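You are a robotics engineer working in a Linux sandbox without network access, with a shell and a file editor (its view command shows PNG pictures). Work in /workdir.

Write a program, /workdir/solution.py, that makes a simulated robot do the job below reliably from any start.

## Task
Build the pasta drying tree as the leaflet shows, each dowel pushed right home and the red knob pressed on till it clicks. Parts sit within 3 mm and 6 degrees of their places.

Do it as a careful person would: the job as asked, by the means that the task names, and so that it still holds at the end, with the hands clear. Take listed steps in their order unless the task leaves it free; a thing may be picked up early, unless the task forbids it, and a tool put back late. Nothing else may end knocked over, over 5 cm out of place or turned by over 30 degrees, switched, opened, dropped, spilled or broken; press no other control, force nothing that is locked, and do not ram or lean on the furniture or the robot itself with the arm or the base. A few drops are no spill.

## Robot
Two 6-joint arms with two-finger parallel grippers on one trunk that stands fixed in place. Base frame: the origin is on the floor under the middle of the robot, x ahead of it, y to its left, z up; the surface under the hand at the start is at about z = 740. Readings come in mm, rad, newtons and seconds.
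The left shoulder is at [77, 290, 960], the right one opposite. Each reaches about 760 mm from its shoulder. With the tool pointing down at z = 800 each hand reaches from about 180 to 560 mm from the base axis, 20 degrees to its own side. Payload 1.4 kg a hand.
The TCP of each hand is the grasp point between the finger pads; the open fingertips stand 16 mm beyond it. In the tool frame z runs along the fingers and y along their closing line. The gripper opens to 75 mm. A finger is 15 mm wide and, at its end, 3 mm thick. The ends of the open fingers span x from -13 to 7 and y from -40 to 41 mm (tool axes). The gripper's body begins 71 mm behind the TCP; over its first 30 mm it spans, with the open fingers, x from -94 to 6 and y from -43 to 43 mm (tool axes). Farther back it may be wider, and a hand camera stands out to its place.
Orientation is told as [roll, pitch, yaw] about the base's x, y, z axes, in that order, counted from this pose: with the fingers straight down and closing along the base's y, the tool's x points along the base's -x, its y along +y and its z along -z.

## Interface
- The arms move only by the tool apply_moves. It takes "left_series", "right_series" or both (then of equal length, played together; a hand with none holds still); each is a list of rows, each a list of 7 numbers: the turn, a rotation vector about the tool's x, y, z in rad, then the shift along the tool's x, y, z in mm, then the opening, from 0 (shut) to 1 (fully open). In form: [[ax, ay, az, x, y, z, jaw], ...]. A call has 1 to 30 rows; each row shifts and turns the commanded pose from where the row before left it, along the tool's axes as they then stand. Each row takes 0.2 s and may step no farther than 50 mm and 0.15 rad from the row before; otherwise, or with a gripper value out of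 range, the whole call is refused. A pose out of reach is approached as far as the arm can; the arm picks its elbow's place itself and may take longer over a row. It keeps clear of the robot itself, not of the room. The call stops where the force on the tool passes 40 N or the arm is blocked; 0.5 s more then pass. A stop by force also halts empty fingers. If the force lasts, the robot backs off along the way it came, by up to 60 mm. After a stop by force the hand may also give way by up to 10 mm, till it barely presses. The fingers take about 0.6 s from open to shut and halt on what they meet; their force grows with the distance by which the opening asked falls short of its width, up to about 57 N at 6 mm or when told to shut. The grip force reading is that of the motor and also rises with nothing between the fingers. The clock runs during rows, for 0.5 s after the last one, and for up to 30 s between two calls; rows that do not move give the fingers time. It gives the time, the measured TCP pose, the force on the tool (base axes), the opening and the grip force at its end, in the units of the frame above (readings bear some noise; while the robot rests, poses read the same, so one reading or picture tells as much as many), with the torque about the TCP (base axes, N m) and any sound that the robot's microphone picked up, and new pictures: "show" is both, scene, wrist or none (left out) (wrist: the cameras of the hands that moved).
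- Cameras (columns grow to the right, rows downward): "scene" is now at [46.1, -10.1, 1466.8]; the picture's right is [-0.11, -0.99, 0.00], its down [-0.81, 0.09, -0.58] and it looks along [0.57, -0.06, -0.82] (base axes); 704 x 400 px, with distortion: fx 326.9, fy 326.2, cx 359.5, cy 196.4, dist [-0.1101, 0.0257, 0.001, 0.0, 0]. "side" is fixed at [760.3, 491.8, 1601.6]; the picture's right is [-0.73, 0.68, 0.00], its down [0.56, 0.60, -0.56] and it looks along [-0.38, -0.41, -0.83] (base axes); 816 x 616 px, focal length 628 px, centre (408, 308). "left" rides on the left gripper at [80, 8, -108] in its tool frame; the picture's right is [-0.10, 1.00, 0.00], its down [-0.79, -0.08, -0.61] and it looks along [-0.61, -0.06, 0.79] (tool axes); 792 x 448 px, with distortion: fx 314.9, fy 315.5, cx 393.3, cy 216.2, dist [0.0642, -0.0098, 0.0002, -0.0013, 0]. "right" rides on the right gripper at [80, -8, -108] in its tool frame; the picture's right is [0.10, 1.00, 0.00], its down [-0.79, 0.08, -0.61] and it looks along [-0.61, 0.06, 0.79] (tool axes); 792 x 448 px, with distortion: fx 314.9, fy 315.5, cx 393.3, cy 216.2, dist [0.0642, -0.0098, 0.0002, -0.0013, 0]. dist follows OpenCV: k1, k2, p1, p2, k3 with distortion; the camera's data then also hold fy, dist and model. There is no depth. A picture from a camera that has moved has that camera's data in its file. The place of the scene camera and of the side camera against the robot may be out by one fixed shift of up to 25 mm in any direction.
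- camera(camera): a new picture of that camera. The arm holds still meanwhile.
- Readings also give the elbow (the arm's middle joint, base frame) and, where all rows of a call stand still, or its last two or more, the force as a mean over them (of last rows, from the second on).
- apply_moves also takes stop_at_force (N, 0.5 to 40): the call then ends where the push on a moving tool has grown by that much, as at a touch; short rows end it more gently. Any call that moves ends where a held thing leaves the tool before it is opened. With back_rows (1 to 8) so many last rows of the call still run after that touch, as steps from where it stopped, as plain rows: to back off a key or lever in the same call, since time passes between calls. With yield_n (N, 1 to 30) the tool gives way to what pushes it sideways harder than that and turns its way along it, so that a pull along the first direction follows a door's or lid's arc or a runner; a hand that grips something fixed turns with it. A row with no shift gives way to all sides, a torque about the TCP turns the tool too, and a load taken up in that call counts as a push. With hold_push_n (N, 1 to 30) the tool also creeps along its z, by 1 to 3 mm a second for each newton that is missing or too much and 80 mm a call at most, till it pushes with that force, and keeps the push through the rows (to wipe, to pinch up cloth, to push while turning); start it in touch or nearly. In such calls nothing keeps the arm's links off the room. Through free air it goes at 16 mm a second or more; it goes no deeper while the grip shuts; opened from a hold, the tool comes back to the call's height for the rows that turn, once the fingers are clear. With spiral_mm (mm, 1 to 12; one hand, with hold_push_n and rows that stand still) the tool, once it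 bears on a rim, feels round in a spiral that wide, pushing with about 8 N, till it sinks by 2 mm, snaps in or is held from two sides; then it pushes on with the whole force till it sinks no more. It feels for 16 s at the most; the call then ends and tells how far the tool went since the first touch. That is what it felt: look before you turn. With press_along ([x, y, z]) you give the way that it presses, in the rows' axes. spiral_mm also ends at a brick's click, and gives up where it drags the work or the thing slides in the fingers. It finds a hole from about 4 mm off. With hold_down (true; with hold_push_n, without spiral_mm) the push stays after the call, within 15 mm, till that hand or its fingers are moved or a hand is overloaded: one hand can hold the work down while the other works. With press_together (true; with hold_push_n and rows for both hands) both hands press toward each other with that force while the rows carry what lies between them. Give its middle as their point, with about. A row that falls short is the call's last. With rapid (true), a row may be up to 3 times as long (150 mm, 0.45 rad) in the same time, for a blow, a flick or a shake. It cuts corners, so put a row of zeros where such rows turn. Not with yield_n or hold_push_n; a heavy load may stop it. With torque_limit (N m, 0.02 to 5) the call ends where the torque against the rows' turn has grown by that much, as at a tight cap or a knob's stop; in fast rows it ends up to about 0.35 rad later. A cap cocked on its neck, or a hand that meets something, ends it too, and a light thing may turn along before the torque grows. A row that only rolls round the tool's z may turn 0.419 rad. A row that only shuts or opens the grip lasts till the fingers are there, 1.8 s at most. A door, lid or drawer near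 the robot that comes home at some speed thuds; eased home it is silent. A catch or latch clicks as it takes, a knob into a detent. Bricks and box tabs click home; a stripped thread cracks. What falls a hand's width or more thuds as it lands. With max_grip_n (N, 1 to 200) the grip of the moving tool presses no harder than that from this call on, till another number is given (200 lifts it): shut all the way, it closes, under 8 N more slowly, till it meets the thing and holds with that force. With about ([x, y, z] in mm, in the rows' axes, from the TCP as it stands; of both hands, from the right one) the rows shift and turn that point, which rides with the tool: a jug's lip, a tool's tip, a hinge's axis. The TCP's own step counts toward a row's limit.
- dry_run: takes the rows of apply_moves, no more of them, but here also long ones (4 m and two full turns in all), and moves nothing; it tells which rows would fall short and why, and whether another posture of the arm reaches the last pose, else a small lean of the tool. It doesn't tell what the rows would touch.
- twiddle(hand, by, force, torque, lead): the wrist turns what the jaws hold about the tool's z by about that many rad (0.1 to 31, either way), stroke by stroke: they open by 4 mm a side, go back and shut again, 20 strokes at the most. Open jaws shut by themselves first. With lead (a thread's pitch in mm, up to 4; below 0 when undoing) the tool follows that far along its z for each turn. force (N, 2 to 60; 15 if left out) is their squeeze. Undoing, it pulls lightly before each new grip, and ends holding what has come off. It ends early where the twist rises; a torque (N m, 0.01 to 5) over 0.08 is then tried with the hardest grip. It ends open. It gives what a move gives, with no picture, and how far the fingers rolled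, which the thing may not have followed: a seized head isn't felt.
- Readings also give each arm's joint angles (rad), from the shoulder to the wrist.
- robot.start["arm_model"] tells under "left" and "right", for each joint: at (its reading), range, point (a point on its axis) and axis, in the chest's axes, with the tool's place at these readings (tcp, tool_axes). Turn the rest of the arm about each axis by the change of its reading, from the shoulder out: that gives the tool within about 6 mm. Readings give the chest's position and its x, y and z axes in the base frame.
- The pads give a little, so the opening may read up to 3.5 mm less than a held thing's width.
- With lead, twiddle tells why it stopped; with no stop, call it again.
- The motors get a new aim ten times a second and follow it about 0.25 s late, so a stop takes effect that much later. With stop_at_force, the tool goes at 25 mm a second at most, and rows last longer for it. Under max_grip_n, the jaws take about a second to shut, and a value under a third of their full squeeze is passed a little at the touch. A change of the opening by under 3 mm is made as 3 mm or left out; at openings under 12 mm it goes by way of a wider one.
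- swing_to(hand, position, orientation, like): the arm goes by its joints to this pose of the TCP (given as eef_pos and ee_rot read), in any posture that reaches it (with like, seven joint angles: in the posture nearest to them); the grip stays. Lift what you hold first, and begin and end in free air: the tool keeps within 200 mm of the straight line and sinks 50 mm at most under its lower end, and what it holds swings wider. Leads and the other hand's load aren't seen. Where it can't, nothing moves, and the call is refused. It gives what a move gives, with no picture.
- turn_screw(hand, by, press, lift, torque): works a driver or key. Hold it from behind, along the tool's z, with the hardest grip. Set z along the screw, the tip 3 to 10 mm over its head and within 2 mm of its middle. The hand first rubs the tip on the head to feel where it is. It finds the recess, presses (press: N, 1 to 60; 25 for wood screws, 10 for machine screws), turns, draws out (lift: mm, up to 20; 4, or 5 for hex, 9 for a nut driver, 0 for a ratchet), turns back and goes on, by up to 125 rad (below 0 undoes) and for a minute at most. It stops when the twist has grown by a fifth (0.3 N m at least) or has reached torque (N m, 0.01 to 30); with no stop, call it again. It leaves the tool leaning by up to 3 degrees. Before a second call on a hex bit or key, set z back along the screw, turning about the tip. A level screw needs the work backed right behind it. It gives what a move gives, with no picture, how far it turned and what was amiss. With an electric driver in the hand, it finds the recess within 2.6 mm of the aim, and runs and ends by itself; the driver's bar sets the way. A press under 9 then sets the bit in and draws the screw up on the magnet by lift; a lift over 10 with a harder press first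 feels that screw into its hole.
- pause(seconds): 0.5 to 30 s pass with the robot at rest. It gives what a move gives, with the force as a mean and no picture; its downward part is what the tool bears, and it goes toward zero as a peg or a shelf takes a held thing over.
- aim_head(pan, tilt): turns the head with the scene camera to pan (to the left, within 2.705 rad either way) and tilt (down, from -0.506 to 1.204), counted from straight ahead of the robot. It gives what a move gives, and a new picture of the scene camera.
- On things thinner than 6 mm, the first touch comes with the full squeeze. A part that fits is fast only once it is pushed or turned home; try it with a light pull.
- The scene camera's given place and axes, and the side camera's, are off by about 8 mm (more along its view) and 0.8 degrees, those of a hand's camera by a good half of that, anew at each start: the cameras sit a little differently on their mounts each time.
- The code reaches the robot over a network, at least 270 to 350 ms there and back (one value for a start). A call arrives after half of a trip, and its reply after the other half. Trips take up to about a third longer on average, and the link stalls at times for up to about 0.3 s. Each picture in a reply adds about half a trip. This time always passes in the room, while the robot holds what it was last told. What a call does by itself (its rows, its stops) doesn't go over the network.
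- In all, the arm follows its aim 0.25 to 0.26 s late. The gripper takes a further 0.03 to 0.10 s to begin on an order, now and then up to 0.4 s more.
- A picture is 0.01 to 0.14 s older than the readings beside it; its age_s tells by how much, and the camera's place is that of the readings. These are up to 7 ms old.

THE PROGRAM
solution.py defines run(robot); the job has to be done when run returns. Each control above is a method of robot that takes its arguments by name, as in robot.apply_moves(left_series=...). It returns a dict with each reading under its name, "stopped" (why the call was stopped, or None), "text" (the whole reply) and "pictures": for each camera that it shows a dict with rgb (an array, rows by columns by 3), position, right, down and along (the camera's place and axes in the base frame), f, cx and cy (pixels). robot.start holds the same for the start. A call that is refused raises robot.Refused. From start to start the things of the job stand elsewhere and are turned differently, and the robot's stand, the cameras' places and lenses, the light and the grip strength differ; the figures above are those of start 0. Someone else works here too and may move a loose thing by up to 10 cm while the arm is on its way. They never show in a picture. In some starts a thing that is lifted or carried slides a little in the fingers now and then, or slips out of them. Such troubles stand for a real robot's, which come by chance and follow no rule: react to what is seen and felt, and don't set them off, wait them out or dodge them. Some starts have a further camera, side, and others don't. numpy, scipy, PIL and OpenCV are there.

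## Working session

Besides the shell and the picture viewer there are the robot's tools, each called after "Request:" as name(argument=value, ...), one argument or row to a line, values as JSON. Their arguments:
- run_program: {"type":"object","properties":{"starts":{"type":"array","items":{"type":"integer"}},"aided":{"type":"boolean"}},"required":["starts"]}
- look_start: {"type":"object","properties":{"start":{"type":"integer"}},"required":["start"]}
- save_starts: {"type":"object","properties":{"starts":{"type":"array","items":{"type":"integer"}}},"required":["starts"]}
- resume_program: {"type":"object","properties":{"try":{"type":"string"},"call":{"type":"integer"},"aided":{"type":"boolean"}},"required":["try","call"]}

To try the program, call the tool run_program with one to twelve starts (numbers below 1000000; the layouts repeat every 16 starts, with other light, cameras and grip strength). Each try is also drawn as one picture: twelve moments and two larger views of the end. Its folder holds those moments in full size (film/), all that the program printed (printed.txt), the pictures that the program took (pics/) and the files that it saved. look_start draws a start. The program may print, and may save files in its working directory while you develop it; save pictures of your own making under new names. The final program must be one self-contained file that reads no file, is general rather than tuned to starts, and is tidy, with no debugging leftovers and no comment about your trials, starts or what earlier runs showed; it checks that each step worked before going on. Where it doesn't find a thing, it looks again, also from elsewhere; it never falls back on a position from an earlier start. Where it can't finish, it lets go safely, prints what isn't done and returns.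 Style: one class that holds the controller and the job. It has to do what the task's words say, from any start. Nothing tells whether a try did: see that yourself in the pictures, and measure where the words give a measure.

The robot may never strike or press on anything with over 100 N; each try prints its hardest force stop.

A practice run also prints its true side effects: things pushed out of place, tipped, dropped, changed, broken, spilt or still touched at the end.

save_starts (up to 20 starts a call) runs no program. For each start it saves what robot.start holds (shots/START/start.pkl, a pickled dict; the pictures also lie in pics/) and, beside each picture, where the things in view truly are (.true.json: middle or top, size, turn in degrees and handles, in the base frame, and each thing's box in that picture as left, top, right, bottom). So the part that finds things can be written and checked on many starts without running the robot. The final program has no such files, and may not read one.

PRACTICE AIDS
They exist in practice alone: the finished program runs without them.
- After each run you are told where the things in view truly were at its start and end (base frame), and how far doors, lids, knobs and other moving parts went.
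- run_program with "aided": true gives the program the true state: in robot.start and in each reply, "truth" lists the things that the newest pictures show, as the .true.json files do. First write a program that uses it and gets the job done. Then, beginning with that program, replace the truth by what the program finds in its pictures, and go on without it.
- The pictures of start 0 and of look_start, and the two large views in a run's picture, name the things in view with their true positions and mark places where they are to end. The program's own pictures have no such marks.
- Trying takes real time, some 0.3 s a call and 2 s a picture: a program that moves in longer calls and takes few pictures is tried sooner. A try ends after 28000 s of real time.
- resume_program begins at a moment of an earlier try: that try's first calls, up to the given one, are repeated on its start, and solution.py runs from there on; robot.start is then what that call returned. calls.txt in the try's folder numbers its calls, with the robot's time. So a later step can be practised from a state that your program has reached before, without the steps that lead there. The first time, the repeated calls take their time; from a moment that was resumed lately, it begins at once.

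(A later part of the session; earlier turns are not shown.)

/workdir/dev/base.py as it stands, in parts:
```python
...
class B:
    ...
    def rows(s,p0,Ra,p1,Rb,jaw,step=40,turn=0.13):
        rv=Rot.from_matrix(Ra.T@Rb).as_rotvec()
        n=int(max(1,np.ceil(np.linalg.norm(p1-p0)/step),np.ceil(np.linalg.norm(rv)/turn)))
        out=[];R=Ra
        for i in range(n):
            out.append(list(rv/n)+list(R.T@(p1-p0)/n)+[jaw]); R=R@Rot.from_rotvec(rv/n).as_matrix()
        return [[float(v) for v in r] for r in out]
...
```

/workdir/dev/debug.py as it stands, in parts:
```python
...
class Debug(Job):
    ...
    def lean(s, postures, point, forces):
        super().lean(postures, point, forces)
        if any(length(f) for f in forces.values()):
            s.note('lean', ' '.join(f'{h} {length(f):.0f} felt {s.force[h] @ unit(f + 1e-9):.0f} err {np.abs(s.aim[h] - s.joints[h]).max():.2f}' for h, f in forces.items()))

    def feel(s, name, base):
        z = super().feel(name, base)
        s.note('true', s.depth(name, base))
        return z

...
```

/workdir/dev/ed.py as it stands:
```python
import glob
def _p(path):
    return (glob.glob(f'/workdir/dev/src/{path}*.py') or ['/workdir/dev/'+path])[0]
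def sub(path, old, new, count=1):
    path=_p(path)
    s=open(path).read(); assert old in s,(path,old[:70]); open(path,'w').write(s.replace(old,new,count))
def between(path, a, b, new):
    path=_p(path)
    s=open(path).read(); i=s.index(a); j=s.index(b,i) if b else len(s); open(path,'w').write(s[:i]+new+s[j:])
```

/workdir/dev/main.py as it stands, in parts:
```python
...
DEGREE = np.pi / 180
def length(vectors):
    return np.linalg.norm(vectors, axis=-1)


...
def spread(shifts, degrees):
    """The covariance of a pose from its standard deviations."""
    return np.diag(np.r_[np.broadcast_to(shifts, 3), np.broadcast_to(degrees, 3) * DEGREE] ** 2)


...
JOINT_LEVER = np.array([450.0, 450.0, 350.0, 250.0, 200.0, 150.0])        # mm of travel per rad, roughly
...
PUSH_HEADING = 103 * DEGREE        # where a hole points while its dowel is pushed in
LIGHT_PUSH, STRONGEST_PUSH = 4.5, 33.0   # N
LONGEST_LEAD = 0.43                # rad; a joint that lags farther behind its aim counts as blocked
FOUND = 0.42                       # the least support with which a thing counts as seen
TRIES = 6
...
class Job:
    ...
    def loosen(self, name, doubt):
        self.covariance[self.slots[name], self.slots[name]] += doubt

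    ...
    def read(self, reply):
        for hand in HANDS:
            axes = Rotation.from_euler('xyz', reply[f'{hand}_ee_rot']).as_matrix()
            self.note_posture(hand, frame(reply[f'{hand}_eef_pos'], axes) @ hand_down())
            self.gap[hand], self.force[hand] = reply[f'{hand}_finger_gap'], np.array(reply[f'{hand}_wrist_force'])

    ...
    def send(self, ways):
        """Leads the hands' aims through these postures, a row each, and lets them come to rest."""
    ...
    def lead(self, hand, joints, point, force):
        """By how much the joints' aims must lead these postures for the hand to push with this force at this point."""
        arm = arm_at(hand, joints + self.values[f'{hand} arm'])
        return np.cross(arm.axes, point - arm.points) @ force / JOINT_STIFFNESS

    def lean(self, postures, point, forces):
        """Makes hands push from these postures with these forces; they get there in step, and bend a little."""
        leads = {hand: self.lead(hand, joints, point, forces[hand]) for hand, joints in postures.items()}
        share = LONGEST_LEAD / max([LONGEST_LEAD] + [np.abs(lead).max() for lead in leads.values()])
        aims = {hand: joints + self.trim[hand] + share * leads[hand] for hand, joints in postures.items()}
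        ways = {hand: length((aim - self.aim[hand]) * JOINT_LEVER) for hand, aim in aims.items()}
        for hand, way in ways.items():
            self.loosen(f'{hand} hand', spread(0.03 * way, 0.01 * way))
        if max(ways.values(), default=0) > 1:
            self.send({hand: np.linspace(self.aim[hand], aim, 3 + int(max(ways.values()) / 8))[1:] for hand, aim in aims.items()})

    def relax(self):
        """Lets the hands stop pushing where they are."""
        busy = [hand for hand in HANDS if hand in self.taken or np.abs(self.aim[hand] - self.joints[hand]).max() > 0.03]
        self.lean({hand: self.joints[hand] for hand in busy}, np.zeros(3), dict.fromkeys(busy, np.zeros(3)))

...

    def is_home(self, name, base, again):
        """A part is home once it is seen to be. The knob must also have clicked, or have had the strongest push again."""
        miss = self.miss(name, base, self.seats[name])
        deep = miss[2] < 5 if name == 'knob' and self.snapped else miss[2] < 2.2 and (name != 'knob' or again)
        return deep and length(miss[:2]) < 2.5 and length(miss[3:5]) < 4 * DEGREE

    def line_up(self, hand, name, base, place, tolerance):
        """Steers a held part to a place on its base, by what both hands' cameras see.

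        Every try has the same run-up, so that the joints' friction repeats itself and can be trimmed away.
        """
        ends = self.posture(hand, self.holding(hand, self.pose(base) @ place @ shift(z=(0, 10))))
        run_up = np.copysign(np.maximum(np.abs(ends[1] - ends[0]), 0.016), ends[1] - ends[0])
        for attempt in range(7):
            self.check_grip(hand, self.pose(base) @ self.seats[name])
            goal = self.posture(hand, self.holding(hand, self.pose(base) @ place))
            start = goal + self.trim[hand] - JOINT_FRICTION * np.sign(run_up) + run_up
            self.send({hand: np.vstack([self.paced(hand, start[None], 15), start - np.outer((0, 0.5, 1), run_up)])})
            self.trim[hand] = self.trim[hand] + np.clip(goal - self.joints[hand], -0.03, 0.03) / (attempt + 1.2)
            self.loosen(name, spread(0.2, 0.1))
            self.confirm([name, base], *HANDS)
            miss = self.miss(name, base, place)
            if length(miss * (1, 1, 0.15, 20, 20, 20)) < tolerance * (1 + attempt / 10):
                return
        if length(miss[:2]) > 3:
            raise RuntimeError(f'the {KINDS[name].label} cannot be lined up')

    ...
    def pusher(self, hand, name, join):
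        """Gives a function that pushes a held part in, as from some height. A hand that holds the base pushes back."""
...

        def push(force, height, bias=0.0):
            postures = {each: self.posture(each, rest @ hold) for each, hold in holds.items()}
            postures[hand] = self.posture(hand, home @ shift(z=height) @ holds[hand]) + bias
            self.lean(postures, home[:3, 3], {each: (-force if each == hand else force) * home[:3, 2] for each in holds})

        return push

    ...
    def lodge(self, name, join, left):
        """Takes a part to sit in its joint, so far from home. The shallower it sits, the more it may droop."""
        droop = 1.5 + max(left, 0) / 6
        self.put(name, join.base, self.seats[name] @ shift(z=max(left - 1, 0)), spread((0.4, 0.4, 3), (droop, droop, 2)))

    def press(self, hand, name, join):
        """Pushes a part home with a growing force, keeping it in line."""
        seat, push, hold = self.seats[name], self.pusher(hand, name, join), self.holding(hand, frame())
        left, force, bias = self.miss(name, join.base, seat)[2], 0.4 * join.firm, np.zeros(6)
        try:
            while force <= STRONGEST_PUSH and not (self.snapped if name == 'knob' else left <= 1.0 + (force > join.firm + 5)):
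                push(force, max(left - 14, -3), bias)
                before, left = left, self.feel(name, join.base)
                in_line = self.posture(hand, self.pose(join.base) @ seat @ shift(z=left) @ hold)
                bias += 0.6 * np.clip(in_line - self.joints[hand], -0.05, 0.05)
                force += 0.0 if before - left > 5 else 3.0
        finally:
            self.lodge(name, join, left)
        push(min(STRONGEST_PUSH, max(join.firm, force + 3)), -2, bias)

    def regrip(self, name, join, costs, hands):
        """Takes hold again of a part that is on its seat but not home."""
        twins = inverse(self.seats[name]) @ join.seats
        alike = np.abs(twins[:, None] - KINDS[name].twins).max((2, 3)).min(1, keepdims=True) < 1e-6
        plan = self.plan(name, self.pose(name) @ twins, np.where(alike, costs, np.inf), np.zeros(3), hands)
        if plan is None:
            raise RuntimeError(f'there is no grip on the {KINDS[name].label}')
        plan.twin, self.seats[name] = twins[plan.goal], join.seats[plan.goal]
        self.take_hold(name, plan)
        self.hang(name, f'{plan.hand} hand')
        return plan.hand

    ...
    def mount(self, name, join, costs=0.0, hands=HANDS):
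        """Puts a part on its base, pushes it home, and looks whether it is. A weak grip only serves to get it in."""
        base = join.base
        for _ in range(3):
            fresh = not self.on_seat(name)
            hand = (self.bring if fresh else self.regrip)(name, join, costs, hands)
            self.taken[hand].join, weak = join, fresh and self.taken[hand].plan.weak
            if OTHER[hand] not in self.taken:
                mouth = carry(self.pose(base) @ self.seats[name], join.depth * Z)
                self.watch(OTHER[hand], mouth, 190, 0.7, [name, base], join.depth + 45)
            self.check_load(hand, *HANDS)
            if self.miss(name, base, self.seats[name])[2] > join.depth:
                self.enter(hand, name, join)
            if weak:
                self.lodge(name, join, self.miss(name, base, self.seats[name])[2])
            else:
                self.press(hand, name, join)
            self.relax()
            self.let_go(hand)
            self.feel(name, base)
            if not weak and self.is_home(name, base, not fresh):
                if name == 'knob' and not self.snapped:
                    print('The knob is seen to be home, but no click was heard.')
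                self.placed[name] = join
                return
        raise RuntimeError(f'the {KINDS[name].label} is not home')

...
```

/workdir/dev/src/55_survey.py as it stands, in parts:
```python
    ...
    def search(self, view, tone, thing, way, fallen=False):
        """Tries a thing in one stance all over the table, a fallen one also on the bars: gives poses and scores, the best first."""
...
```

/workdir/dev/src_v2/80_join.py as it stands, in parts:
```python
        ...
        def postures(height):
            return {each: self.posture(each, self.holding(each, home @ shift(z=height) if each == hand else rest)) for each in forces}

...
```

View /tmp/m.png

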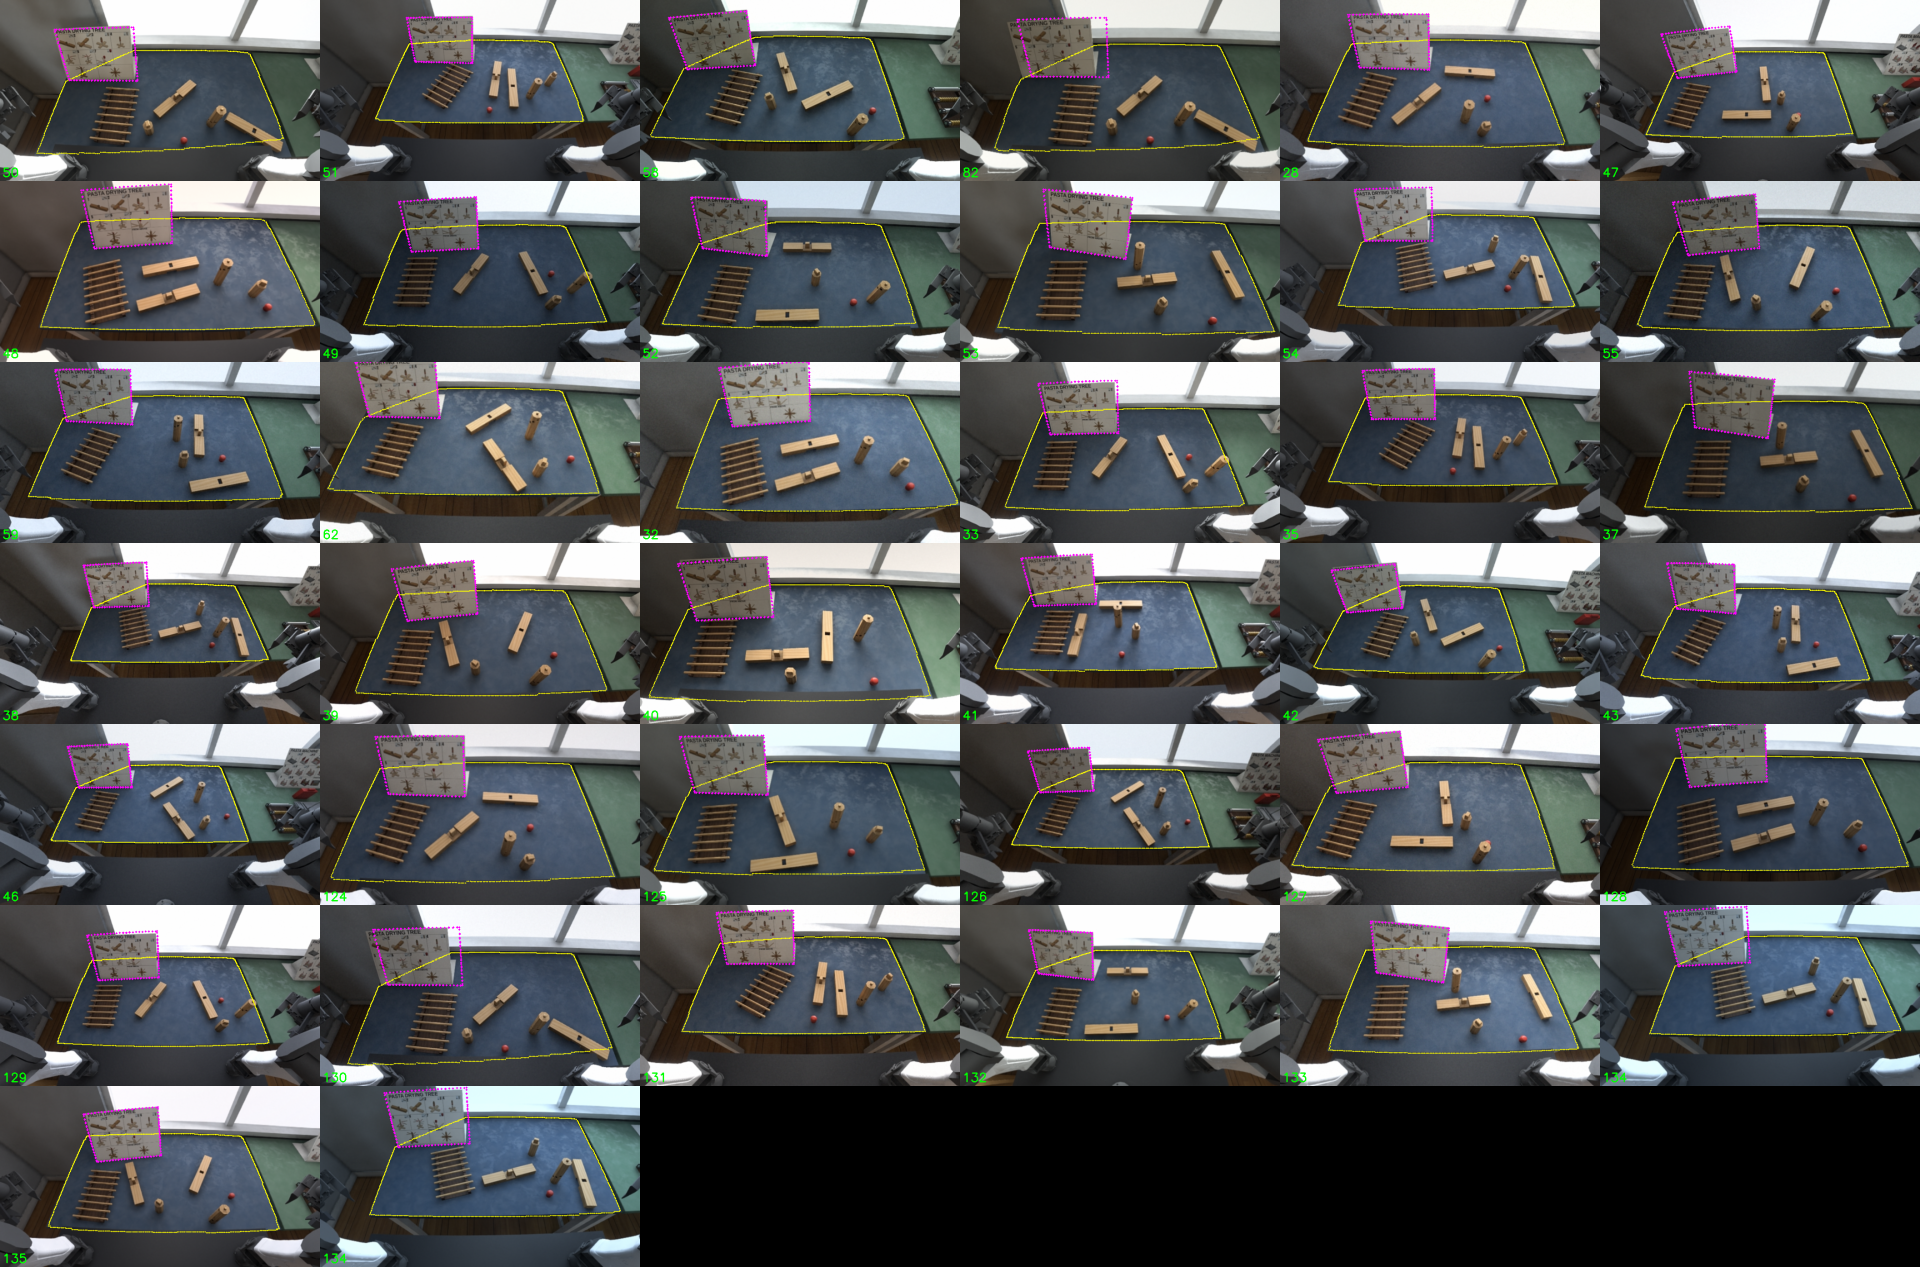

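```bash
cd /workdir/runs; awk '/STEP the plain post/,/STEP dowel 1/' 053_start128/notes.txt | grep -E "miss (plain|drilled)|true|lean|GRIP" | cut -c1-160 | tail -32; cd ../dev; cat > homes.py <<'E'
"""the last measured miss of each mount against the truth"""
import glob,re,os,sys,numpy as np
for run in sorted(glob.glob('/workdir/runs/0[4-9]*')):
    if os.path.basename(run)<(sys.argv[1] if len(sys.argv)>1 else '046') or not os.path.exists(run+'/notes.txt'): continue
    L=open(run+'/notes.txt').read().split('\n'); out=[]; last=None
    for l in L:
        m=re.search(r'miss (cross|plain|drilled|knob|dowel \d) \[ *(\S+) +(\S+) +(\S+?) *\]',l)
        if m: last=m
        if 'DONE' in l and 'True' in l and last: out.append(f'{float(last[4]):5.1f}'); last=None
    if len(out)>=10: print(os.path.basename(run).ljust(13),''.join(out))
E
python3 homes.py 040 | tail -60
```

```text
[174 320s] lean right 15 felt -17 err 0.08
[176 320s] miss drilled [-0.2  0.4  3.3] [0.2 0.1 0.3]
[176 320s] true [ -2.  -4. 123.] z[865.0, 1043.0] yaw-181.0 tilt2
[177 323s] lean right 18 felt -20 err 0.09
[179 323s] miss drilled [-0.2  0.5  3.4] [0.1 0.1 0.2]
[179 323s] true [ -1.  -4. 123.] z[865.0, 1043.0] yaw-181.0 tilt2
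[180 326s] lean right 21 felt -21 err 0.11
[182 326s] miss drilled [-0.5  0.1  3.3] [0.1 0.1 0.1]
[182 326s] true [ -1.  -3. 123.] z[865.0, 1043.0] yaw-181.0 tilt2
[183 330s] lean right 24 felt -23 err 0.11
[185 330s] miss drilled [-0.   0.4  1.9] [-0.1  0.4 -0.1]
[185 330s] true [ -2.  -4. 123.] z[865.0, 1043.0] yaw-181.0 tilt2
[186 333s] lean right 30 felt -30 err 0.15
[191 340s] miss drilled [-0.3  0.3  3.6] [ 0.4 -0.6  0.1]
[191 340s] true [  0.   0. 123.] z[865.0, 1042.0] yaw-181.0 tilt0
[191 340s] GRIP drilled right p24 [  1.  -1. 138.] cost 0.4
[203 366s] miss drilled [-0.1  0.1  2.2] [-0.3 -0.1 -0.4]
[204 369s] lean right 3 felt -7 err 0.02
[206 369s] miss drilled [ 0.  -0.4  1.7] [ 0.2  0.2 -1.9]
[206 369s] true [ -1.  -1. 123.] z[865.0, 1042.0] yaw-181.0 tilt1
[207 373s] lean right 6 felt -8 err 0.04
[209 373s] miss drilled [-0.1 -0.8  1.5] [ 0.2  0.2 -1.5]
[209 373s] true [ -1.  -1. 123.] z[865.0, 1042.0] yaw-181.0 tilt1
[210 376s] lean right 9 felt -10 err 0.06
[212 376s] miss drilled [ 0.  -0.5  1.4] [-0.1  0.  -1. ]
[212 376s] true [  0.  -1. 123.] z[865.0, 1042.0] yaw-180.0 tilt0
[213 380s] lean right 12 felt -14 err 0.07
[215 380s] miss drilled [-0.  -0.6  1.3] [-0.2  0.  -1. ]
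[215 380s] true [  0.  -1. 123.] z[865.0, 1042.0] yaw-180.0 tilt0
[216 383s] lean right 18 felt -18 err 0.10
[221 389s] miss drilled [-0.  -0.   0.9] [-0.2  0.  -0.6]
[221 389s] true [  0.   1. 123.] z[865.0, 1042.0] yaw-180.0 tilt0
048_start51     0.1  0.7  1.7  0.2  0.3 -0.7  1.0  2.1  1.4  0.5  2.1  0.8
048_start58     0.0  0.9  0.3 -0.6  0.3  0.1  0.4  0.4  0.8 -0.2  1.0  0.7
049_start28     0.0  0.7  0.8 -0.5  0.6  0.5  0.7  0.8  0.9  0.8  1.0  0.4
049_start47     0.0  0.5 -0.1  0.9 -0.1  0.9  0.8  0.3  0.6  1.1  0.6  0.9
049_start48    -0.4  0.8  0.3  0.0 -0.8  0.1  0.9  0.1  1.7  0.3  0.6  0.6
049_start49     0.1  0.9  1.0 -1.4 -0.0  0.1  1.3  1.2  1.1  0.6  0.7  1.1
049_start50    -0.1  1.0  0.6  0.1 -2.2  0.6  0.3  0.7 -0.0  0.9  1.1  0.4
049_start52    -0.3  0.8  0.9 -3.4 -4.6 -0.3  0.7  0.8  1.0  2.2  1.3  0.1
049_start53     0.1  0.8  0.4 -3.6 -3.4  1.2 -4.7 -7.5  0.5  0.7  0.8 -0.3
049_start54    -0.2  0.6  0.5 -0.7  0.3 -0.0 -0.5  0.0  0.3  1.7  0.6  0.5
049_start55     0.2  0.7  0.6 -3.9 -0.1  0.2  0.8  1.2  1.1  1.6  1.7
049_start59     0.1  1.1  0.3 -0.3  0.5  1.0  1.1  0.8  0.6  0.6  0.8  1.3
049_start62    -0.3  0.5 -0.6 -0.4  0.1  0.6  0.6 -0.3  0.7  0.9  0.3  1.0
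049_start82     0.0  0.9  1.8 -0.9 -4.1 -3.6 -0.2  0.1  0.1 -0.7 -0.8  1.3
053_start126   -0.3  0.4  0.5 -4.6  1.1  0.2  1.9  0.1  1.2  0.4  1.1  0.7
053_start128   -0.3  0.7  0.9 -0.3 -0.2  1.9  1.3  1.1  1.8  1.5  2.0  0.8
053_start134    0.0  0.8  1.6 -0.4 -0.1 -0.1  0.1 -0.2  0.2  0.3 -0.1  0.9
```

```bash
cd /workdir/dev; cat > need.py <<'E'
"""the force under which each dowel was first truly home, and the last force that it got"""
import glob,re,os,sys,collections
need=collections.Counter(); snap=collections.Counter(); rows=[]
for run in sorted(glob.glob('/workdir/runs/0[2-9]*')):
    if not os.path.exists(run+'/notes.txt'): continue
    step=None; f=0; got=None; top=0; row=[]
    for l in open(run+'/notes.txt'):
        if ' STEP ' in l: step=l.split('STEP ')[1].strip(); got=None; top=0
        m=re.search(r'lean \w+ (\d+) felt',l)
        if m: f=int(m[1]); top=max(top,f)
        if step=='the knob' and 'heard: snap' in l: snap[top+3]+=1
        m=re.search(r'true r ([\d.]+)',l)
        if m and step.startswith('dowel') and got is None and float(m[1])<86: got=top
        if 'DONE dowel' in l and 'True' in l and got is not None: need[got]+=1; row.append((got,top))
    if any(g>=17 for g,t in row): rows.append((os.path.basename(run),row))
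print('dowels',sorted(need.items())); print('knob',sorted(snap.items()))
for r in rows[-25:]: print(r)
E
python3 need.py
```

```text
dowels [(8, 86), (11, 6), (14, 32), (17, 26), (20, 30), (23, 8), (26, 2)]
knob [(9, 2), (12, 4), (15, 3), (18, 6), (21, 7)]
('040_start10', [(8, 19), (20, 26)])
('040_start13', [(14, 20), (17, 20)])
('048_start51', [(8, 19), (8, 19), (17, 26), (14, 20), (17, 23), (20, 23), (26, 29), (20, 26)])
('048_start58', [(8, 19), (8, 19), (8, 19), (8, 19), (8, 19), (17, 20), (17, 29), (14, 19)])
('049_start28', [(8, 19), (8, 19), (8, 19), (8, 19), (8, 19), (8, 19), (20, 26), (20, 23)])
('049_start47', [(14, 19), (8, 19), (8, 19), (8, 19), (8, 19), (8, 19), (14, 19), (17, 23)])
('049_start48', [(8, 19), (20, 26), (8, 19), (14, 19), (8, 19), (8, 29), (20, 26), (14, 20)])
('049_start49', [(17, 20), (8, 19), (11, 19), (23, 29), (14, 19), (14, 29), (20, 29), (17, 20)])
('049_start50', [(17, 23), (20, 26), (14, 20), (17, 23), (20, 29), (17, 23), (17, 23), (14, 23)])
('049_start52', [(8, 19), (20, 23), (14, 20), (17, 23), (17, 26), (14, 20), (17, 29), (14, 29)])
('049_start53', [(26, 29), (17, 23), (23, 26), (23, 26), (20, 26), (20, 23), (17, 23), (14, 20)])
('049_start55', [(20, 26), (14, 20), (17, 23), (20, 26), (14, 19), (11, 20), (17, 29), (11, 29)])
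('049_start59', [(8, 19), (8, 19), (8, 19), (8, 19), (8, 19), (8, 19), (11, 19), (20, 26)])
('049_start62', [(20, 26), (8, 19), (8, 19), (8, 19), (8, 19), (20, 26), (14, 20), (14, 19)])
('049_start82', [(20, 23), (20, 23), (23, 26), (23, 26), (14, 26), (20, 29), (14, 19), (20, 26)])
('050_start33', [(14, 19), (17, 20), (11, 19)])
('050_start37', [(23, 26), (14, 20), (20, 26)])
('050_start40', [(17, 23), (8, 19), (8, 19)])
('050_start42', [(8, 19), (23, 29), (14, 19)])
('050_start43', [(8, 19), (8, 19), (17, 26)])
('050_start46', [(20, 26), (8, 19), (8, 19)])
('050_start51', [(8, 19), (17, 23), (20, 23)])
('051_start41', [(20, 26), (8, 19), (8, 19), (14, 19), (20, 26), (20, 29), (23, 29)])
('053_start126', [(17, 26), (8, 29), (8, 19), (8, 19), (8, 19), (17, 29), (17, 23), (20, 29)])
('053_start128', [(8, 19), (8, 19), (8, 19), (8, 19), (8, 19), (8, 19), (20, 26), (14, 23)])
```

```bash
cd /workdir/dev; export OMP_NUM_THREADS=1; python3 - <<'E'
from ed import *
# short strokes on the knob
sub('50','''LIGHT_PUSH, STRONGEST_PUSH = 4.5, 33.0   # N
''','''LIGHT_PUSH, STRONGEST_PUSH = 4.5, 33.0   # N
KNOB_STROKES = (18.0, 26.0, STRONGEST_PUSH)
''')
between('60','    def lean(self, postures, point, forces):','    def relax(self):','''    def lean(self, postures, point, forces, brief=False):
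        """Makes hands push from these postures with these forces, a brief push only for a moment. They keep in step, and bend a little."""
        leads = {hand: self.lead(hand, joints, point, forces[hand]) for hand, joints in postures.items()}
        share = LONGEST_LEAD / max([LONGEST_LEAD] + [np.abs(lead).max() for lead in leads.values()])
        changes = {hand: joints + self.trim[hand] + share * leads[hand] - self.aim[hand] for hand, joints in postures.items()}
        ways = {hand: length(change * JOINT_LEVER) for hand, change in changes.items()}
        for hand, way in ways.items():
            self.loosen(f'{hand} hand', spread(0.03 * way, 0.01 * way))
        if max(ways.values(), default=0) > 1:
            shares = np.linspace(0, 1, 3 + int(max(ways.values()) / (22 if brief else 8)))[1:]
            shares = np.r_[shares, 1, 1, 1 - shares] if brief else shares
            self.send({hand: self.aim[hand] + np.outer(shares, change) for hand, change in changes.items()})

''')
sub('80','''        def push(force, height, bias=0.0):''','''        def push(force, height, bias=0.0, brief=False):''')
sub('80','''for each in holds})

        return push''','''for each in holds}, brief)

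        return push''')
sub('80','''            while force <= STRONGEST_PUSH and not (self.snapped if name == 'knob' else left <= 1.0 + (force > join.firm + 5)):''',
'''            while force <= STRONGEST_PUSH and left > 1.0 + (force > join.firm + 5):''')
sub('80','''    def regrip(self, name, join, costs, hands):''','''    def click(self, hand, name, join, forces):
        """Presses the knob with these forces in turn till it clicks; only briefly, as a lasting load works loose dowels out."""
        push, left = self.pusher(hand, name, join), self.miss(name, join.base, self.seats[name])[2]
        try:
            for force in forces:
                push(force, -3, brief=True)
                left = self.feel(name, join.base)
                if self.snapped:
                    break
        finally:
            self.lodge(name, join, left)

    def regrip(self, name, join, costs, hands):''')
sub('80','''            else:
                self.press(hand, name, join)
''','''            elif name == 'knob':
                self.click(hand, name, join, KNOB_STROKES if fresh else [STRONGEST_PUSH])
            else:
                self.press(hand, name, join)
''')
between('80','    def is_home(self, name, base, again):','    def line_up(','''    def is_home(self, name, base, again):
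        """A part is home once it is seen to be. The knob must also have clicked, or have had the strongest push again."""
        miss = self.miss(name, base, self.seats[name])
        deep = miss[2] < 5 if name == 'knob' and self.snapped else miss[2] < (3.0 if again else 2.2) and (name != 'knob' or again)
        return deep and length(miss[:2]) < 2.5 and length(miss[3:5]) < 4 * DEGREE

''')
E
grep -n "weak" src/80*; grep -n "def lean" -A4 debug.py
```

```text
126:        """Puts a part on its base, pushes it home, and looks whether it is. A weak grip only serves to get it in."""
131:            self.taken[hand].join, weak = join, fresh and self.taken[hand].plan.weak
138:            if weak:
147:            if not weak and self.is_home(name, base, not fresh):
124:    def lean(s, postures, point, forces):
125-        super().lean(postures, point, forces)
126-        if any(length(f) for f in forces.values()):
127-            s.note('lean', ' '.join(f'{h} {length(f):.0f} felt {s.force[h] @ unit(f + 1e-9):.0f} err {np.abs(s.aim[h] - s.joints[h]).max():.2f}' for h, f in forces.items()))
128-
```

```bash
cd /workdir/dev; ls; wc -l src/*; cat build.sh rs.sh; sed -n 100,160p debug.py
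```

```text
armdraw.py
base.py
build.sh
cal3.py
data
debug.py
dims.py
dropshow.py
droptest.py
dry.py
dry2.py
dry3.py
dry4.py
dry5.py
dry6.py
ed.py
entries.py
entries2.py
fake.py
fake2.py
fake3.py
fake_lying.py
fin.py
fingerfit.py
fingerfit2.py
first.py
fitlib.py
fk.sh
forces.py
hist.py
homes.py
hook.py
ident.py
kin.py
knobfit.py
knobtest.py
last.sh
lay.py
main.py
mem.py
mem2.py
mon.sh
mon.txt
mont.py
mounts.pkl
multi.py
need.py
off.py
pair.py
radii.py
radii_all.py
replay.py
rs.sh
script.py
script_creep.py
script_dowel.py
script_drop.py
script_drop2.py
script_drop3.py
script_drop4.py
script_mount.py
script_push.py
script_run.py
slid.py
slid1.py
slid2.py
solution_v5.py
solution_v8.py
solution_v9.py
src
src_v1
src_v2
src_v3
src_v4
src_v5
src_v6a
src_v6b
src_v6c
src_v6d
src_v7
src_v8
src_v9
src_v9a
src_v9b
src_v9c
survey_test.py
t.py
t10.py
t2.py
t3.py
t4.py
t5.py
t6.py
t7.py
t8.py
t9.py
tables.py
verd.py
verd2.py
vis.py
zoom.py
   110 src/10_geometry.py
   100 src/20_robot.py
   259 src/30_shapes.py
   163 src/40_pictures.py
   335 src/50_filter.py
   258 src/55_survey.py
   231 src/60_motion.py
   147 src/70_steps.py
   244 src/75_carry.py
   219 src/80_join.py
   136 src/85_job.py
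     3 src/90_run.py
  2205 total
#!/bin/bash
# build.sh [debug]
cd /workdir/dev
cat src/[1-8]*.py > main.py
if [ "$1" = debug ]; then (cat main.py; grep -v '^exec(open' debug.py; cat script.py) > ../solution.py; else cat main.py src/9*.py > ../solution.py; fi
#!/bin/bash
# rs.sh RUN CALL LABEL : build for resuming; without arguments a whole run
cd /workdir/dev; cp ${S:-script_run}.py script.py
[ -n "$1" ] && sed -i "s|^RESUME = None|RESUME = ('$1/state_$(printf %04d $2).pkl', '$3')|" script.py
./build.sh debug
            def g():
                try:
                    f()
                except Exception as e:
                    s.fails = s.__dict__.get('fails', 0) + 1
                    s.note('FAIL', label, repr(e), ' < '.join(f'{x.name}:{x.lineno}' for x in traceback.extract_tb(e.__traceback__)[:0:-1][:7]))
                    s.checkpoint('failed')
                    if s.fails > MAXFAIL or not isinstance(e, RuntimeError):
                        raise SystemExit
                    raise
            return g
        s.recover = traced(lambda: Job.recover(s))
        ok = super().attempt(label, traced(step))
        del s.recover
        s.note('DONE', label, ok, f'{time.time() - t:.0f}s real', f'{time.process_time():.0f}s cpu', f'{resource.getrusage(0).ru_maxrss // 1024}MB')
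        return ok

    def take_hold(s, name, plan):
        g = plan.grip
        d = f'p{np.degrees(np.arcsin(-g[2,2])):.0f}@{g[2,3]:.0f}' if name in DOWELS else f'p{np.degrees(np.arccos(-g[2,2])):.0f} {g[:3,3].round()}'
        s.note('GRIP', name, plan.hand, d, f'cost {plan.cost:.1f}')
        super().take_hold(name, plan)
        s.note('gap', s.gap[plan.hand])

    def lean(s, postures, point, forces):
        super().lean(postures, point, forces)
        if any(length(f) for f in forces.values()):
            s.note('lean', ' '.join(f'{h} {length(f):.0f} felt {s.force[h] @ unit(f + 1e-9):.0f} err {np.abs(s.aim[h] - s.joints[h]).max():.2f}' for h, f in forces.items()))

    def feel(s, name, base):
        z = super().feel(name, base)
        s.note('true', s.depth(name, base))
        return z

    def depth(s, name, base):
        T = s.robot.truth or []
        post = [t for t in T if t['name'] == 'drilled post']
        if name in DOWELS and post:
            mine = carry(s.pose(name), DOWEL.middle)
            d = min((t for t in T if t['name'] == 'dowel'), key=lambda t: length(t['centre'] - mine), default=None)
            return d and f"r {length((np.array(d['centre']) - post[0]['centre'])[:2]):.1f} tilt {d['tilt']} post {post[0]['centre']} {post[0]['tilt']}"
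        return s.true(name, base)

    def true(s, name, base='foot'):
        T = {TRUE.get(t['name']): t for t in s.robot.truth or []}
        if name in T and base in T:
            return f"{np.array(T[name]['centre']) - T[base]['centre']} z{T[name]['foot_top_z']} yaw{T[name]['yaw'] - T[base]['yaw']} tilt{T[name]['tilt']}"

    def errors(s):
        out = []
        for t in s.robot.truth or []:
            name = TRUE.get(t['name'])
            if name in s.things():
                P = s.pose(name); c = carry(P, np.array([0, 0, t['size'][2] / 2]))
                out.append(f"{name} {c - t['centre']} {wrapped(np.degrees(heading(P[:3, 0])) - t['yaw'], 360 if name == 'drilled' else 180):.1f} tilt{t['tilt']}")
        s.note('errors', ' | '.join(out))


exec(open('/workdir/dev/script.py').read())
```

```bash
cd /workdir/dev; cat src/75_carry*
```

```text
    # ------------------------------------------------------------------------------------------ planning

    def ease(self, hand, holds, opening, layout, away, touch=()):
        """The cost of each of these poses for a hand that comes along its fingers, and can go by the vector away."""
        joints = self.posture(hand, np.array([holds, holds @ shift(z=-STAND_OFF), frame(away) @ holds]))
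        costs, reached = np.full(holds.shape[:-2], np.inf), leeway(joints).min(0) > 0.02
        if reached.any():
            room = self.room(hand, joints[:2, reached], opening, layout, touch=touch).min(0)
            costs[reached] = np.where(room > 1, strain(joints[:, reached]).mean(0) + np.clip(10 - room, 0, None) / 10, np.inf)
        for bad in self.bad_holds:
            costs += 2 * (np.abs((holds - bad) * (60, 60, 60, 1)).max((-1, -2)) < 8)
        return costs

    def plan(self, name, goals, costs=0.0, away=LIFT * Z, hands=HANDS, grips=None, pose=None):
        """The best hand and grip for taking a thing to one of the goals, or None. costs are added by goal and grip."""
        grips, twins, plans = grips or GRIPS[name], KINDS[name].twins, []
        pose = self.pose(name) if pose is None else pose
        for hand in [hand for hand in self.free_hands() if hand in hands]:
            holds = (pose @ twins)[:, None] @ grips.poses
            taking = self.ease(hand, holds, grips.opening, {**self.layout(), name: pose}, LIFT * Z, [name])
            usable = np.isfinite(taking).any(0)
            if usable.any() and len(goals):
                putting = np.full((len(goals), len(usable)), np.inf)
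                putting[:, usable] = self.ease(hand, goals[:, None] @ grips.poses[usable], grips.opening, self.layout(name), away)
                putting += costs
                totals = grips.costs + taking.min(0) + putting.min(0)
                best = np.argmin(totals)
                plans.append(Box(hand=hand, grip=grips.poses[best], width=grips.widths[best], weak=grips.weak[best],
                                 opening=grips.opening, cost=totals[best], twin=twins[np.argmin(taking[:, best])],
                                 goal=np.argmin(putting[:, best])))
        return min((plan for plan in plans if np.isfinite(plan.cost)), key=lambda plan: plan.cost, default=None)

    def clearance(self, balls, layout):
        """How far sets of balls keep from the things of a layout and from the table's edge."""
        edge = (self.inside_table(balls) - balls[..., 3]).min(-1) + 20
        return np.min([edge, gap_to_box(balls, *ROBOT_PLATE), *gaps_to_things(balls, layout)], 0)

    def free_places(self, name, stance):
        """Poses in which a thing can rest off the building site: first those that are handy and far from the table's edge."""
        x, y, turns = mesh(np.arange(230, 560, 30), np.arange(-500, 301, 30), np.arange(0, 360, 30) * DEGREE)
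        poses = shift(x, y, TABLE) @ spin(Z, turns) @ shift(*-carry(stance, KINDS[name].middle)[:2]) @ stance
        balls = place_balls(poses, KINDS[name].balls)
        room = self.clearance(balls, self.layout(name))
        free = (room > 30) & ((length(balls[..., :2] - self.site) - balls[..., 3]).min(-1) > KEEP_OFF.get(name, SITE_RADIUS) + 10)
        shoulder = SHOULDER[PUSHER if name in DOWELS else HOLDER]
        costs = (np.abs(length(np.c_[x, y] - shoulder[:2]) - 330) / 60 + np.clip(80 - room, 0, None) / 20
                 + np.clip(170 - self.inside_table(np.c_[x, y]), 0, None) / 35 + length(np.c_[x, y] - self.pose(name)[:2, 3]) / 300)
        return poses[[k for k in np.argsort(costs, kind='stable') if free[k]]]

    # ------------------------------------------------------------------------------------------ carrying

    def take_hold(self, name, plan):
        """Closes a hand on a thing, looking at it on the way in."""
        hand = plan.hand
        self.park(OTHER[hand])
        self.relabel(name, plan.twin)
        self.jaw[hand] = plan.opening
        self.travel(hand, self.posture(hand, self.pose(name) @ plan.grip @ shift(z=-STAND_OFF)))
        self.confirm([name], hand)
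        self.slide(hand, self.pose(name) @ plan.grip @ shift(z=-22))
        self.confirm([name], hand)
        self.bad_holds.append(self.pose(name) @ plan.grip)
        self.nudge(hand, self.pose(name) @ plan.grip, 1.2)
        if length(self.miss(f'{hand} hand', name, plan.grip)[:3]) > 6:
            raise RuntimeError(f'the hand does not get to the {KINDS[name].label}')
        self.taken[hand] = Box(name=name, plan=plan, origin=self.pose(name), join=None)
        self.set_jaws(hand, 0.0)
        if not self.holds(hand):
            raise RuntimeError(f'the fingers missed the {KINDS[name].label}')
        self.bad_holds.pop()

    def holds(self, hand):
        width = self.taken[hand].plan.width
        return width - 5 < self.gap[hand] < width + 3

    def check_load(self, hand, *cameras):
        """Makes sure that a thing is still in the fingers, and measures how it lies in them."""
        name = self.taken[hand].name
        if not self.holds(hand):
            raise RuntimeError(f'the {KINDS[name].label} has slipped out')
        self.loosen(name, spread(1.5, 1.5))
        self.confirm([name], *cameras)

    def can_put(self, hand, poses):
        """At which of these poses the hand can leave the thing that it holds, as that now lies in the fingers."""
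        held = self.taken[hand]
        joints = self.posture(hand, self.holding(hand, poses))
        return self.room(hand, joints, held.plan.opening, self.layout(held.name)) > 0

    def check_grip(self, hand, pose):
        """Gives up the step if a thing has slid so far in the fingers that it cannot be put at this pose."""
        held = self.taken[hand]
        slid = twist_of(self.values[held.name] @ held.plan.grip)
        if length(slid * (1, 1, 1, 50, 50, 50)) > 6 and not self.can_put(hand, pose):
            raise RuntimeError(f'the {KINDS[held.name].label} has slid too far in the fingers')

    def pick_up(self, name, plan):
        """Takes a thing and lifts it. A knob under the edge of the robot's plate is drawn out first."""
        self.take_hold(name, plan)
        self.origins.setdefault(name, self.pose(name))
        self.hang(name, f'{plan.hand} hand')
        tool = self.pose(f'{plan.hand} hand')
        lifted = hand_balls(shift(x=np.arange(0, 61, 10), z=LIFT) @ tool, self.gap[plan.hand])
        out = 10.0 * np.sum(gap_to_box(lifted, *ROBOT_PLATE) < 5)
        if out and name == 'knob':
            tool = shift(x=out) @ tool
            self.slide(plan.hand, shift(z=8) @ tool)
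        self.nudge(plan.hand, shift(z=LIFT) @ tool, 5.0)
        self.check_load(plan.hand, plan.hand)

    def let_go(self, hand):
        """Opens the fingers and draws them back."""
        held = self.taken.pop(hand)
        self.left_at[held.name] = self.pose(f'{hand} hand')[:3, 3]
        self.set_jaws(hand, held.plan.opening)
        back = self.pose(f'{hand} hand') @ shift(z=-STAND_OFF)
        if leeway(self.posture(hand, back)) > -0.04:
            self.slide(hand, back, 20)
        self.trim[hand] = np.zeros(6)

    def holding(self, hand, pose):
        """The pose of a hand at which the thing that it holds has this pose."""
        return pose @ inverse(self.values[self.taken[hand].name])

    def ground(self, name, pose):
        """Tells the filter that a thing now rests on the table, as it would at this pose."""
        self.uproot(name, None)
        self.loosen(name, spread(2, 2))
        self.rest(name, pose, 0.05)

    def set_down(self, hand, pose):
        """Puts a held thing down. One that has slid too far for that is righted by its touching down."""
        held = self.taken[hand]
        self.travel(hand, self.posture(hand, shift(z=LIFT) @ pose @ held.plan.grip))
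        self.loosen(held.name, spread(1.5, 1.5))
        self.follow([held.name], hand)
        goal = self.holding(hand, pose) if self.can_put(hand, pose) else pose @ held.plan.grip
        self.nudge(hand, shift(z=6) @ goal, 1.5)
        self.slide(hand, shift(z=-3) @ goal, 5)
        self.follow([held.name], hand)
        self.ground(held.name, pose)
        self.let_go(hand)
        self.confirm([held.name], hand)

    def is_handy(self, name, pose):
        """Whether a part that lay at this pose could be taken from there to where it belongs."""
        goals = shift(*self.site, TABLE + HEIGHTS[name]) @ SPINS if name in HEIGHTS else pose @ KINDS[name].twins
        hands = [PUSHER] if name in DOWELS else [HOLDER] if name == 'knob' else HANDS
        return self.plan(name, goals, hands=hands, pose=pose) is not None

    def berths(self, name):
        """For a dowel, its poses in the free places on its rest from which one has been taken before."""
        poses = np.reshape([pose for other, pose in self.origins.items() if name in DOWELS and other in DOWELS], (-1, 4, 4))
        poses = poses[self.clearance(place_balls(poses, DOWEL.balls), self.layout(name, 'rack')) > 15]
        return (poses[:, None] @ DOWEL.twins).reshape(-1, 4, 4)

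    def ways_aside(self, name, pose, grips):
        """Yields plans for moving a thing to a free place, each with that place; those to a handy place come first."""
        berths = self.berths(name)
        plan = self.plan(name, berths, grips=grips) if len(berths) else None
        if plan:
            yield plan, berths[plan.goal]
        places, others = self.free_places(name, pose), []
        for goals in np.array_split(np.vstack([places[:360], places[360::5]]), 50):
            plan = self.plan(name, goals, grips=grips)
            if plan:
                others.append((plan, goals[plan.goal]))
                goals = goals[[self.is_handy(name, goal) for goal in goals]]
                plan = self.plan(name, goals, grips=grips)
            if plan:
                yield plan, goals[plan.goal]
        yield from others

    def resting_poses(self, name):
        """How a thing may be put down: as it should rest, or else in a way from which that can be reached."""
        now = self.pose(name)
        if name in DOWELS:
            return [shift(z=5) @ LAID]
        if name in POSTS and not stands(now):
            return [frame(), TOPPLED @ spin(Z, wrapped(heading(now[2, :2]), np.pi / 4) - heading(now[2, :2]))]
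        if name == 'knob' and not stands(now):
            return [frame(), ROLLED, ROLLED @ FLIP]
        if name == 'cross' and not stands(now):
            return [frame(), on_edge(40 * DEGREE) @ (frame() if now[2, 0] < 0 else FLIP)]
        return [frame()]

    def put_aside(self, name):
        """Moves a thing to a free place, and rights it as far as it can."""
        self.make_sure(name)
        for pose in self.resting_poses(name):
            for grips in MOVING_GRIPS[name]:
                for plan, place in self.ways_aside(name, pose, grips):
                    self.pick_up(name, plan)
                    return self.set_down(plan.hand, place)
        self.tow(name)

    def hooks(self, hand, name, end):
        """The best way for a fingertip to get behind one end of a bar and draw it towards the site: its cost and poses."""
        pose, (centre, half) = self.pose(name), KINDS[name].boxes[0]
        outward = end * pose[:3, np.argmax(half)]
        far = np.cross(Z, outward) * np.sign(np.cross(Z, outward) @ (pose[:3, 3] - (*BEST_SITE, TABLE)))
        corner = carry(pose, centre[:3, 3]) + half.max() * outward + np.median(half) * far
        insets, sides, yaws, pitches, rolls = mesh((-4, 0, 6, 15), (-1, 1), *(np.arange(*span) * DEGREE for span in (
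            (-42, 43, 7), (-40, 81, 5), (-75, 76, 15))))
        holds = (frame(corner + 16 * far - np.outer(insets, outward)) @ hand_down(pitches, heading(corner - SHOULDER[hand]) + yaws)
                 @ spin(Z, rolls) @ shift(-2, sides * (FULL_GAP / 2 + 1), -13))
        moves = np.array([14 * outward + LIFT * Z, 14 * outward, 0 * Z, -30 * far - 22 * outward, -130 * far - 50 * outward])
        reached = np.flatnonzero(leeway(self.posture(hand, frame(moves[:2, None]) @ holds)).min(0) > 0.03)
        reached = reached[self.room(hand, self.posture(hand, holds[reached]), FULL_GAP, {name: pose}) > 0]
        ways = frame(moves[:, None]) @ holds[reached]
        joints = self.posture(hand, ways)
        room = self.room(hand, joints, FULL_GAP, self.layout(name)).min(0)
        costs = np.where(room > 4, strain(joints).mean(0) + np.clip(10 - room, 0, None) / 4 - insets[reached] / 5, np.inf)
        return (costs.min(), hand, inverse(pose) @ ways[:, np.argmin(costs)]) if len(costs) else (np.inf, hand, None)

    def tow(self, name):
        """Draws a bar or a fallen post that no hand can grip towards the site, with a fingertip hooked behind one of its ends."""
        ways = [self.hooks(hand, name, end) for hand in self.free_hands() for end in (-1, 1)
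                if name in BARS or name in POSTS and not stands(self.pose(name))]
        cost, hand, way = min(ways, key=lambda entry: entry[0], default=(np.inf, None, None))
        if not np.isfinite(cost):
            raise RuntimeError(f'no hand reaches the {KINDS[name].label}')
        self.park(OTHER[hand])
        self.jaw[hand] = FULL_GAP
        self.travel(hand, self.posture(hand, self.pose(name) @ way[0]))
        self.confirm([name], hand)
        self.nudge(hand, self.pose(name) @ way[1], 1.5)
        self.confirm([name], hand)
        way = self.pose(name) @ way
        self.lost.add(name)
        for pose in (*way[2:], shift(z=LIFT) @ way[-1]):
            self.slide(hand, pose, 8)

    def fetch(self, name, goals, **options):
        """Picks a thing up with a grip that suits one of the goals; if need be it is first laid down more handily."""
        for _ in range(5):
            self.make_sure(name)
            plan = self.plan(name, goals, **options)
            if plan:
                self.pick_up(name, plan)
                return plan
            self.put_aside(name)
        raise RuntimeError(f'there is no grip on the {KINDS[name].label}')
```

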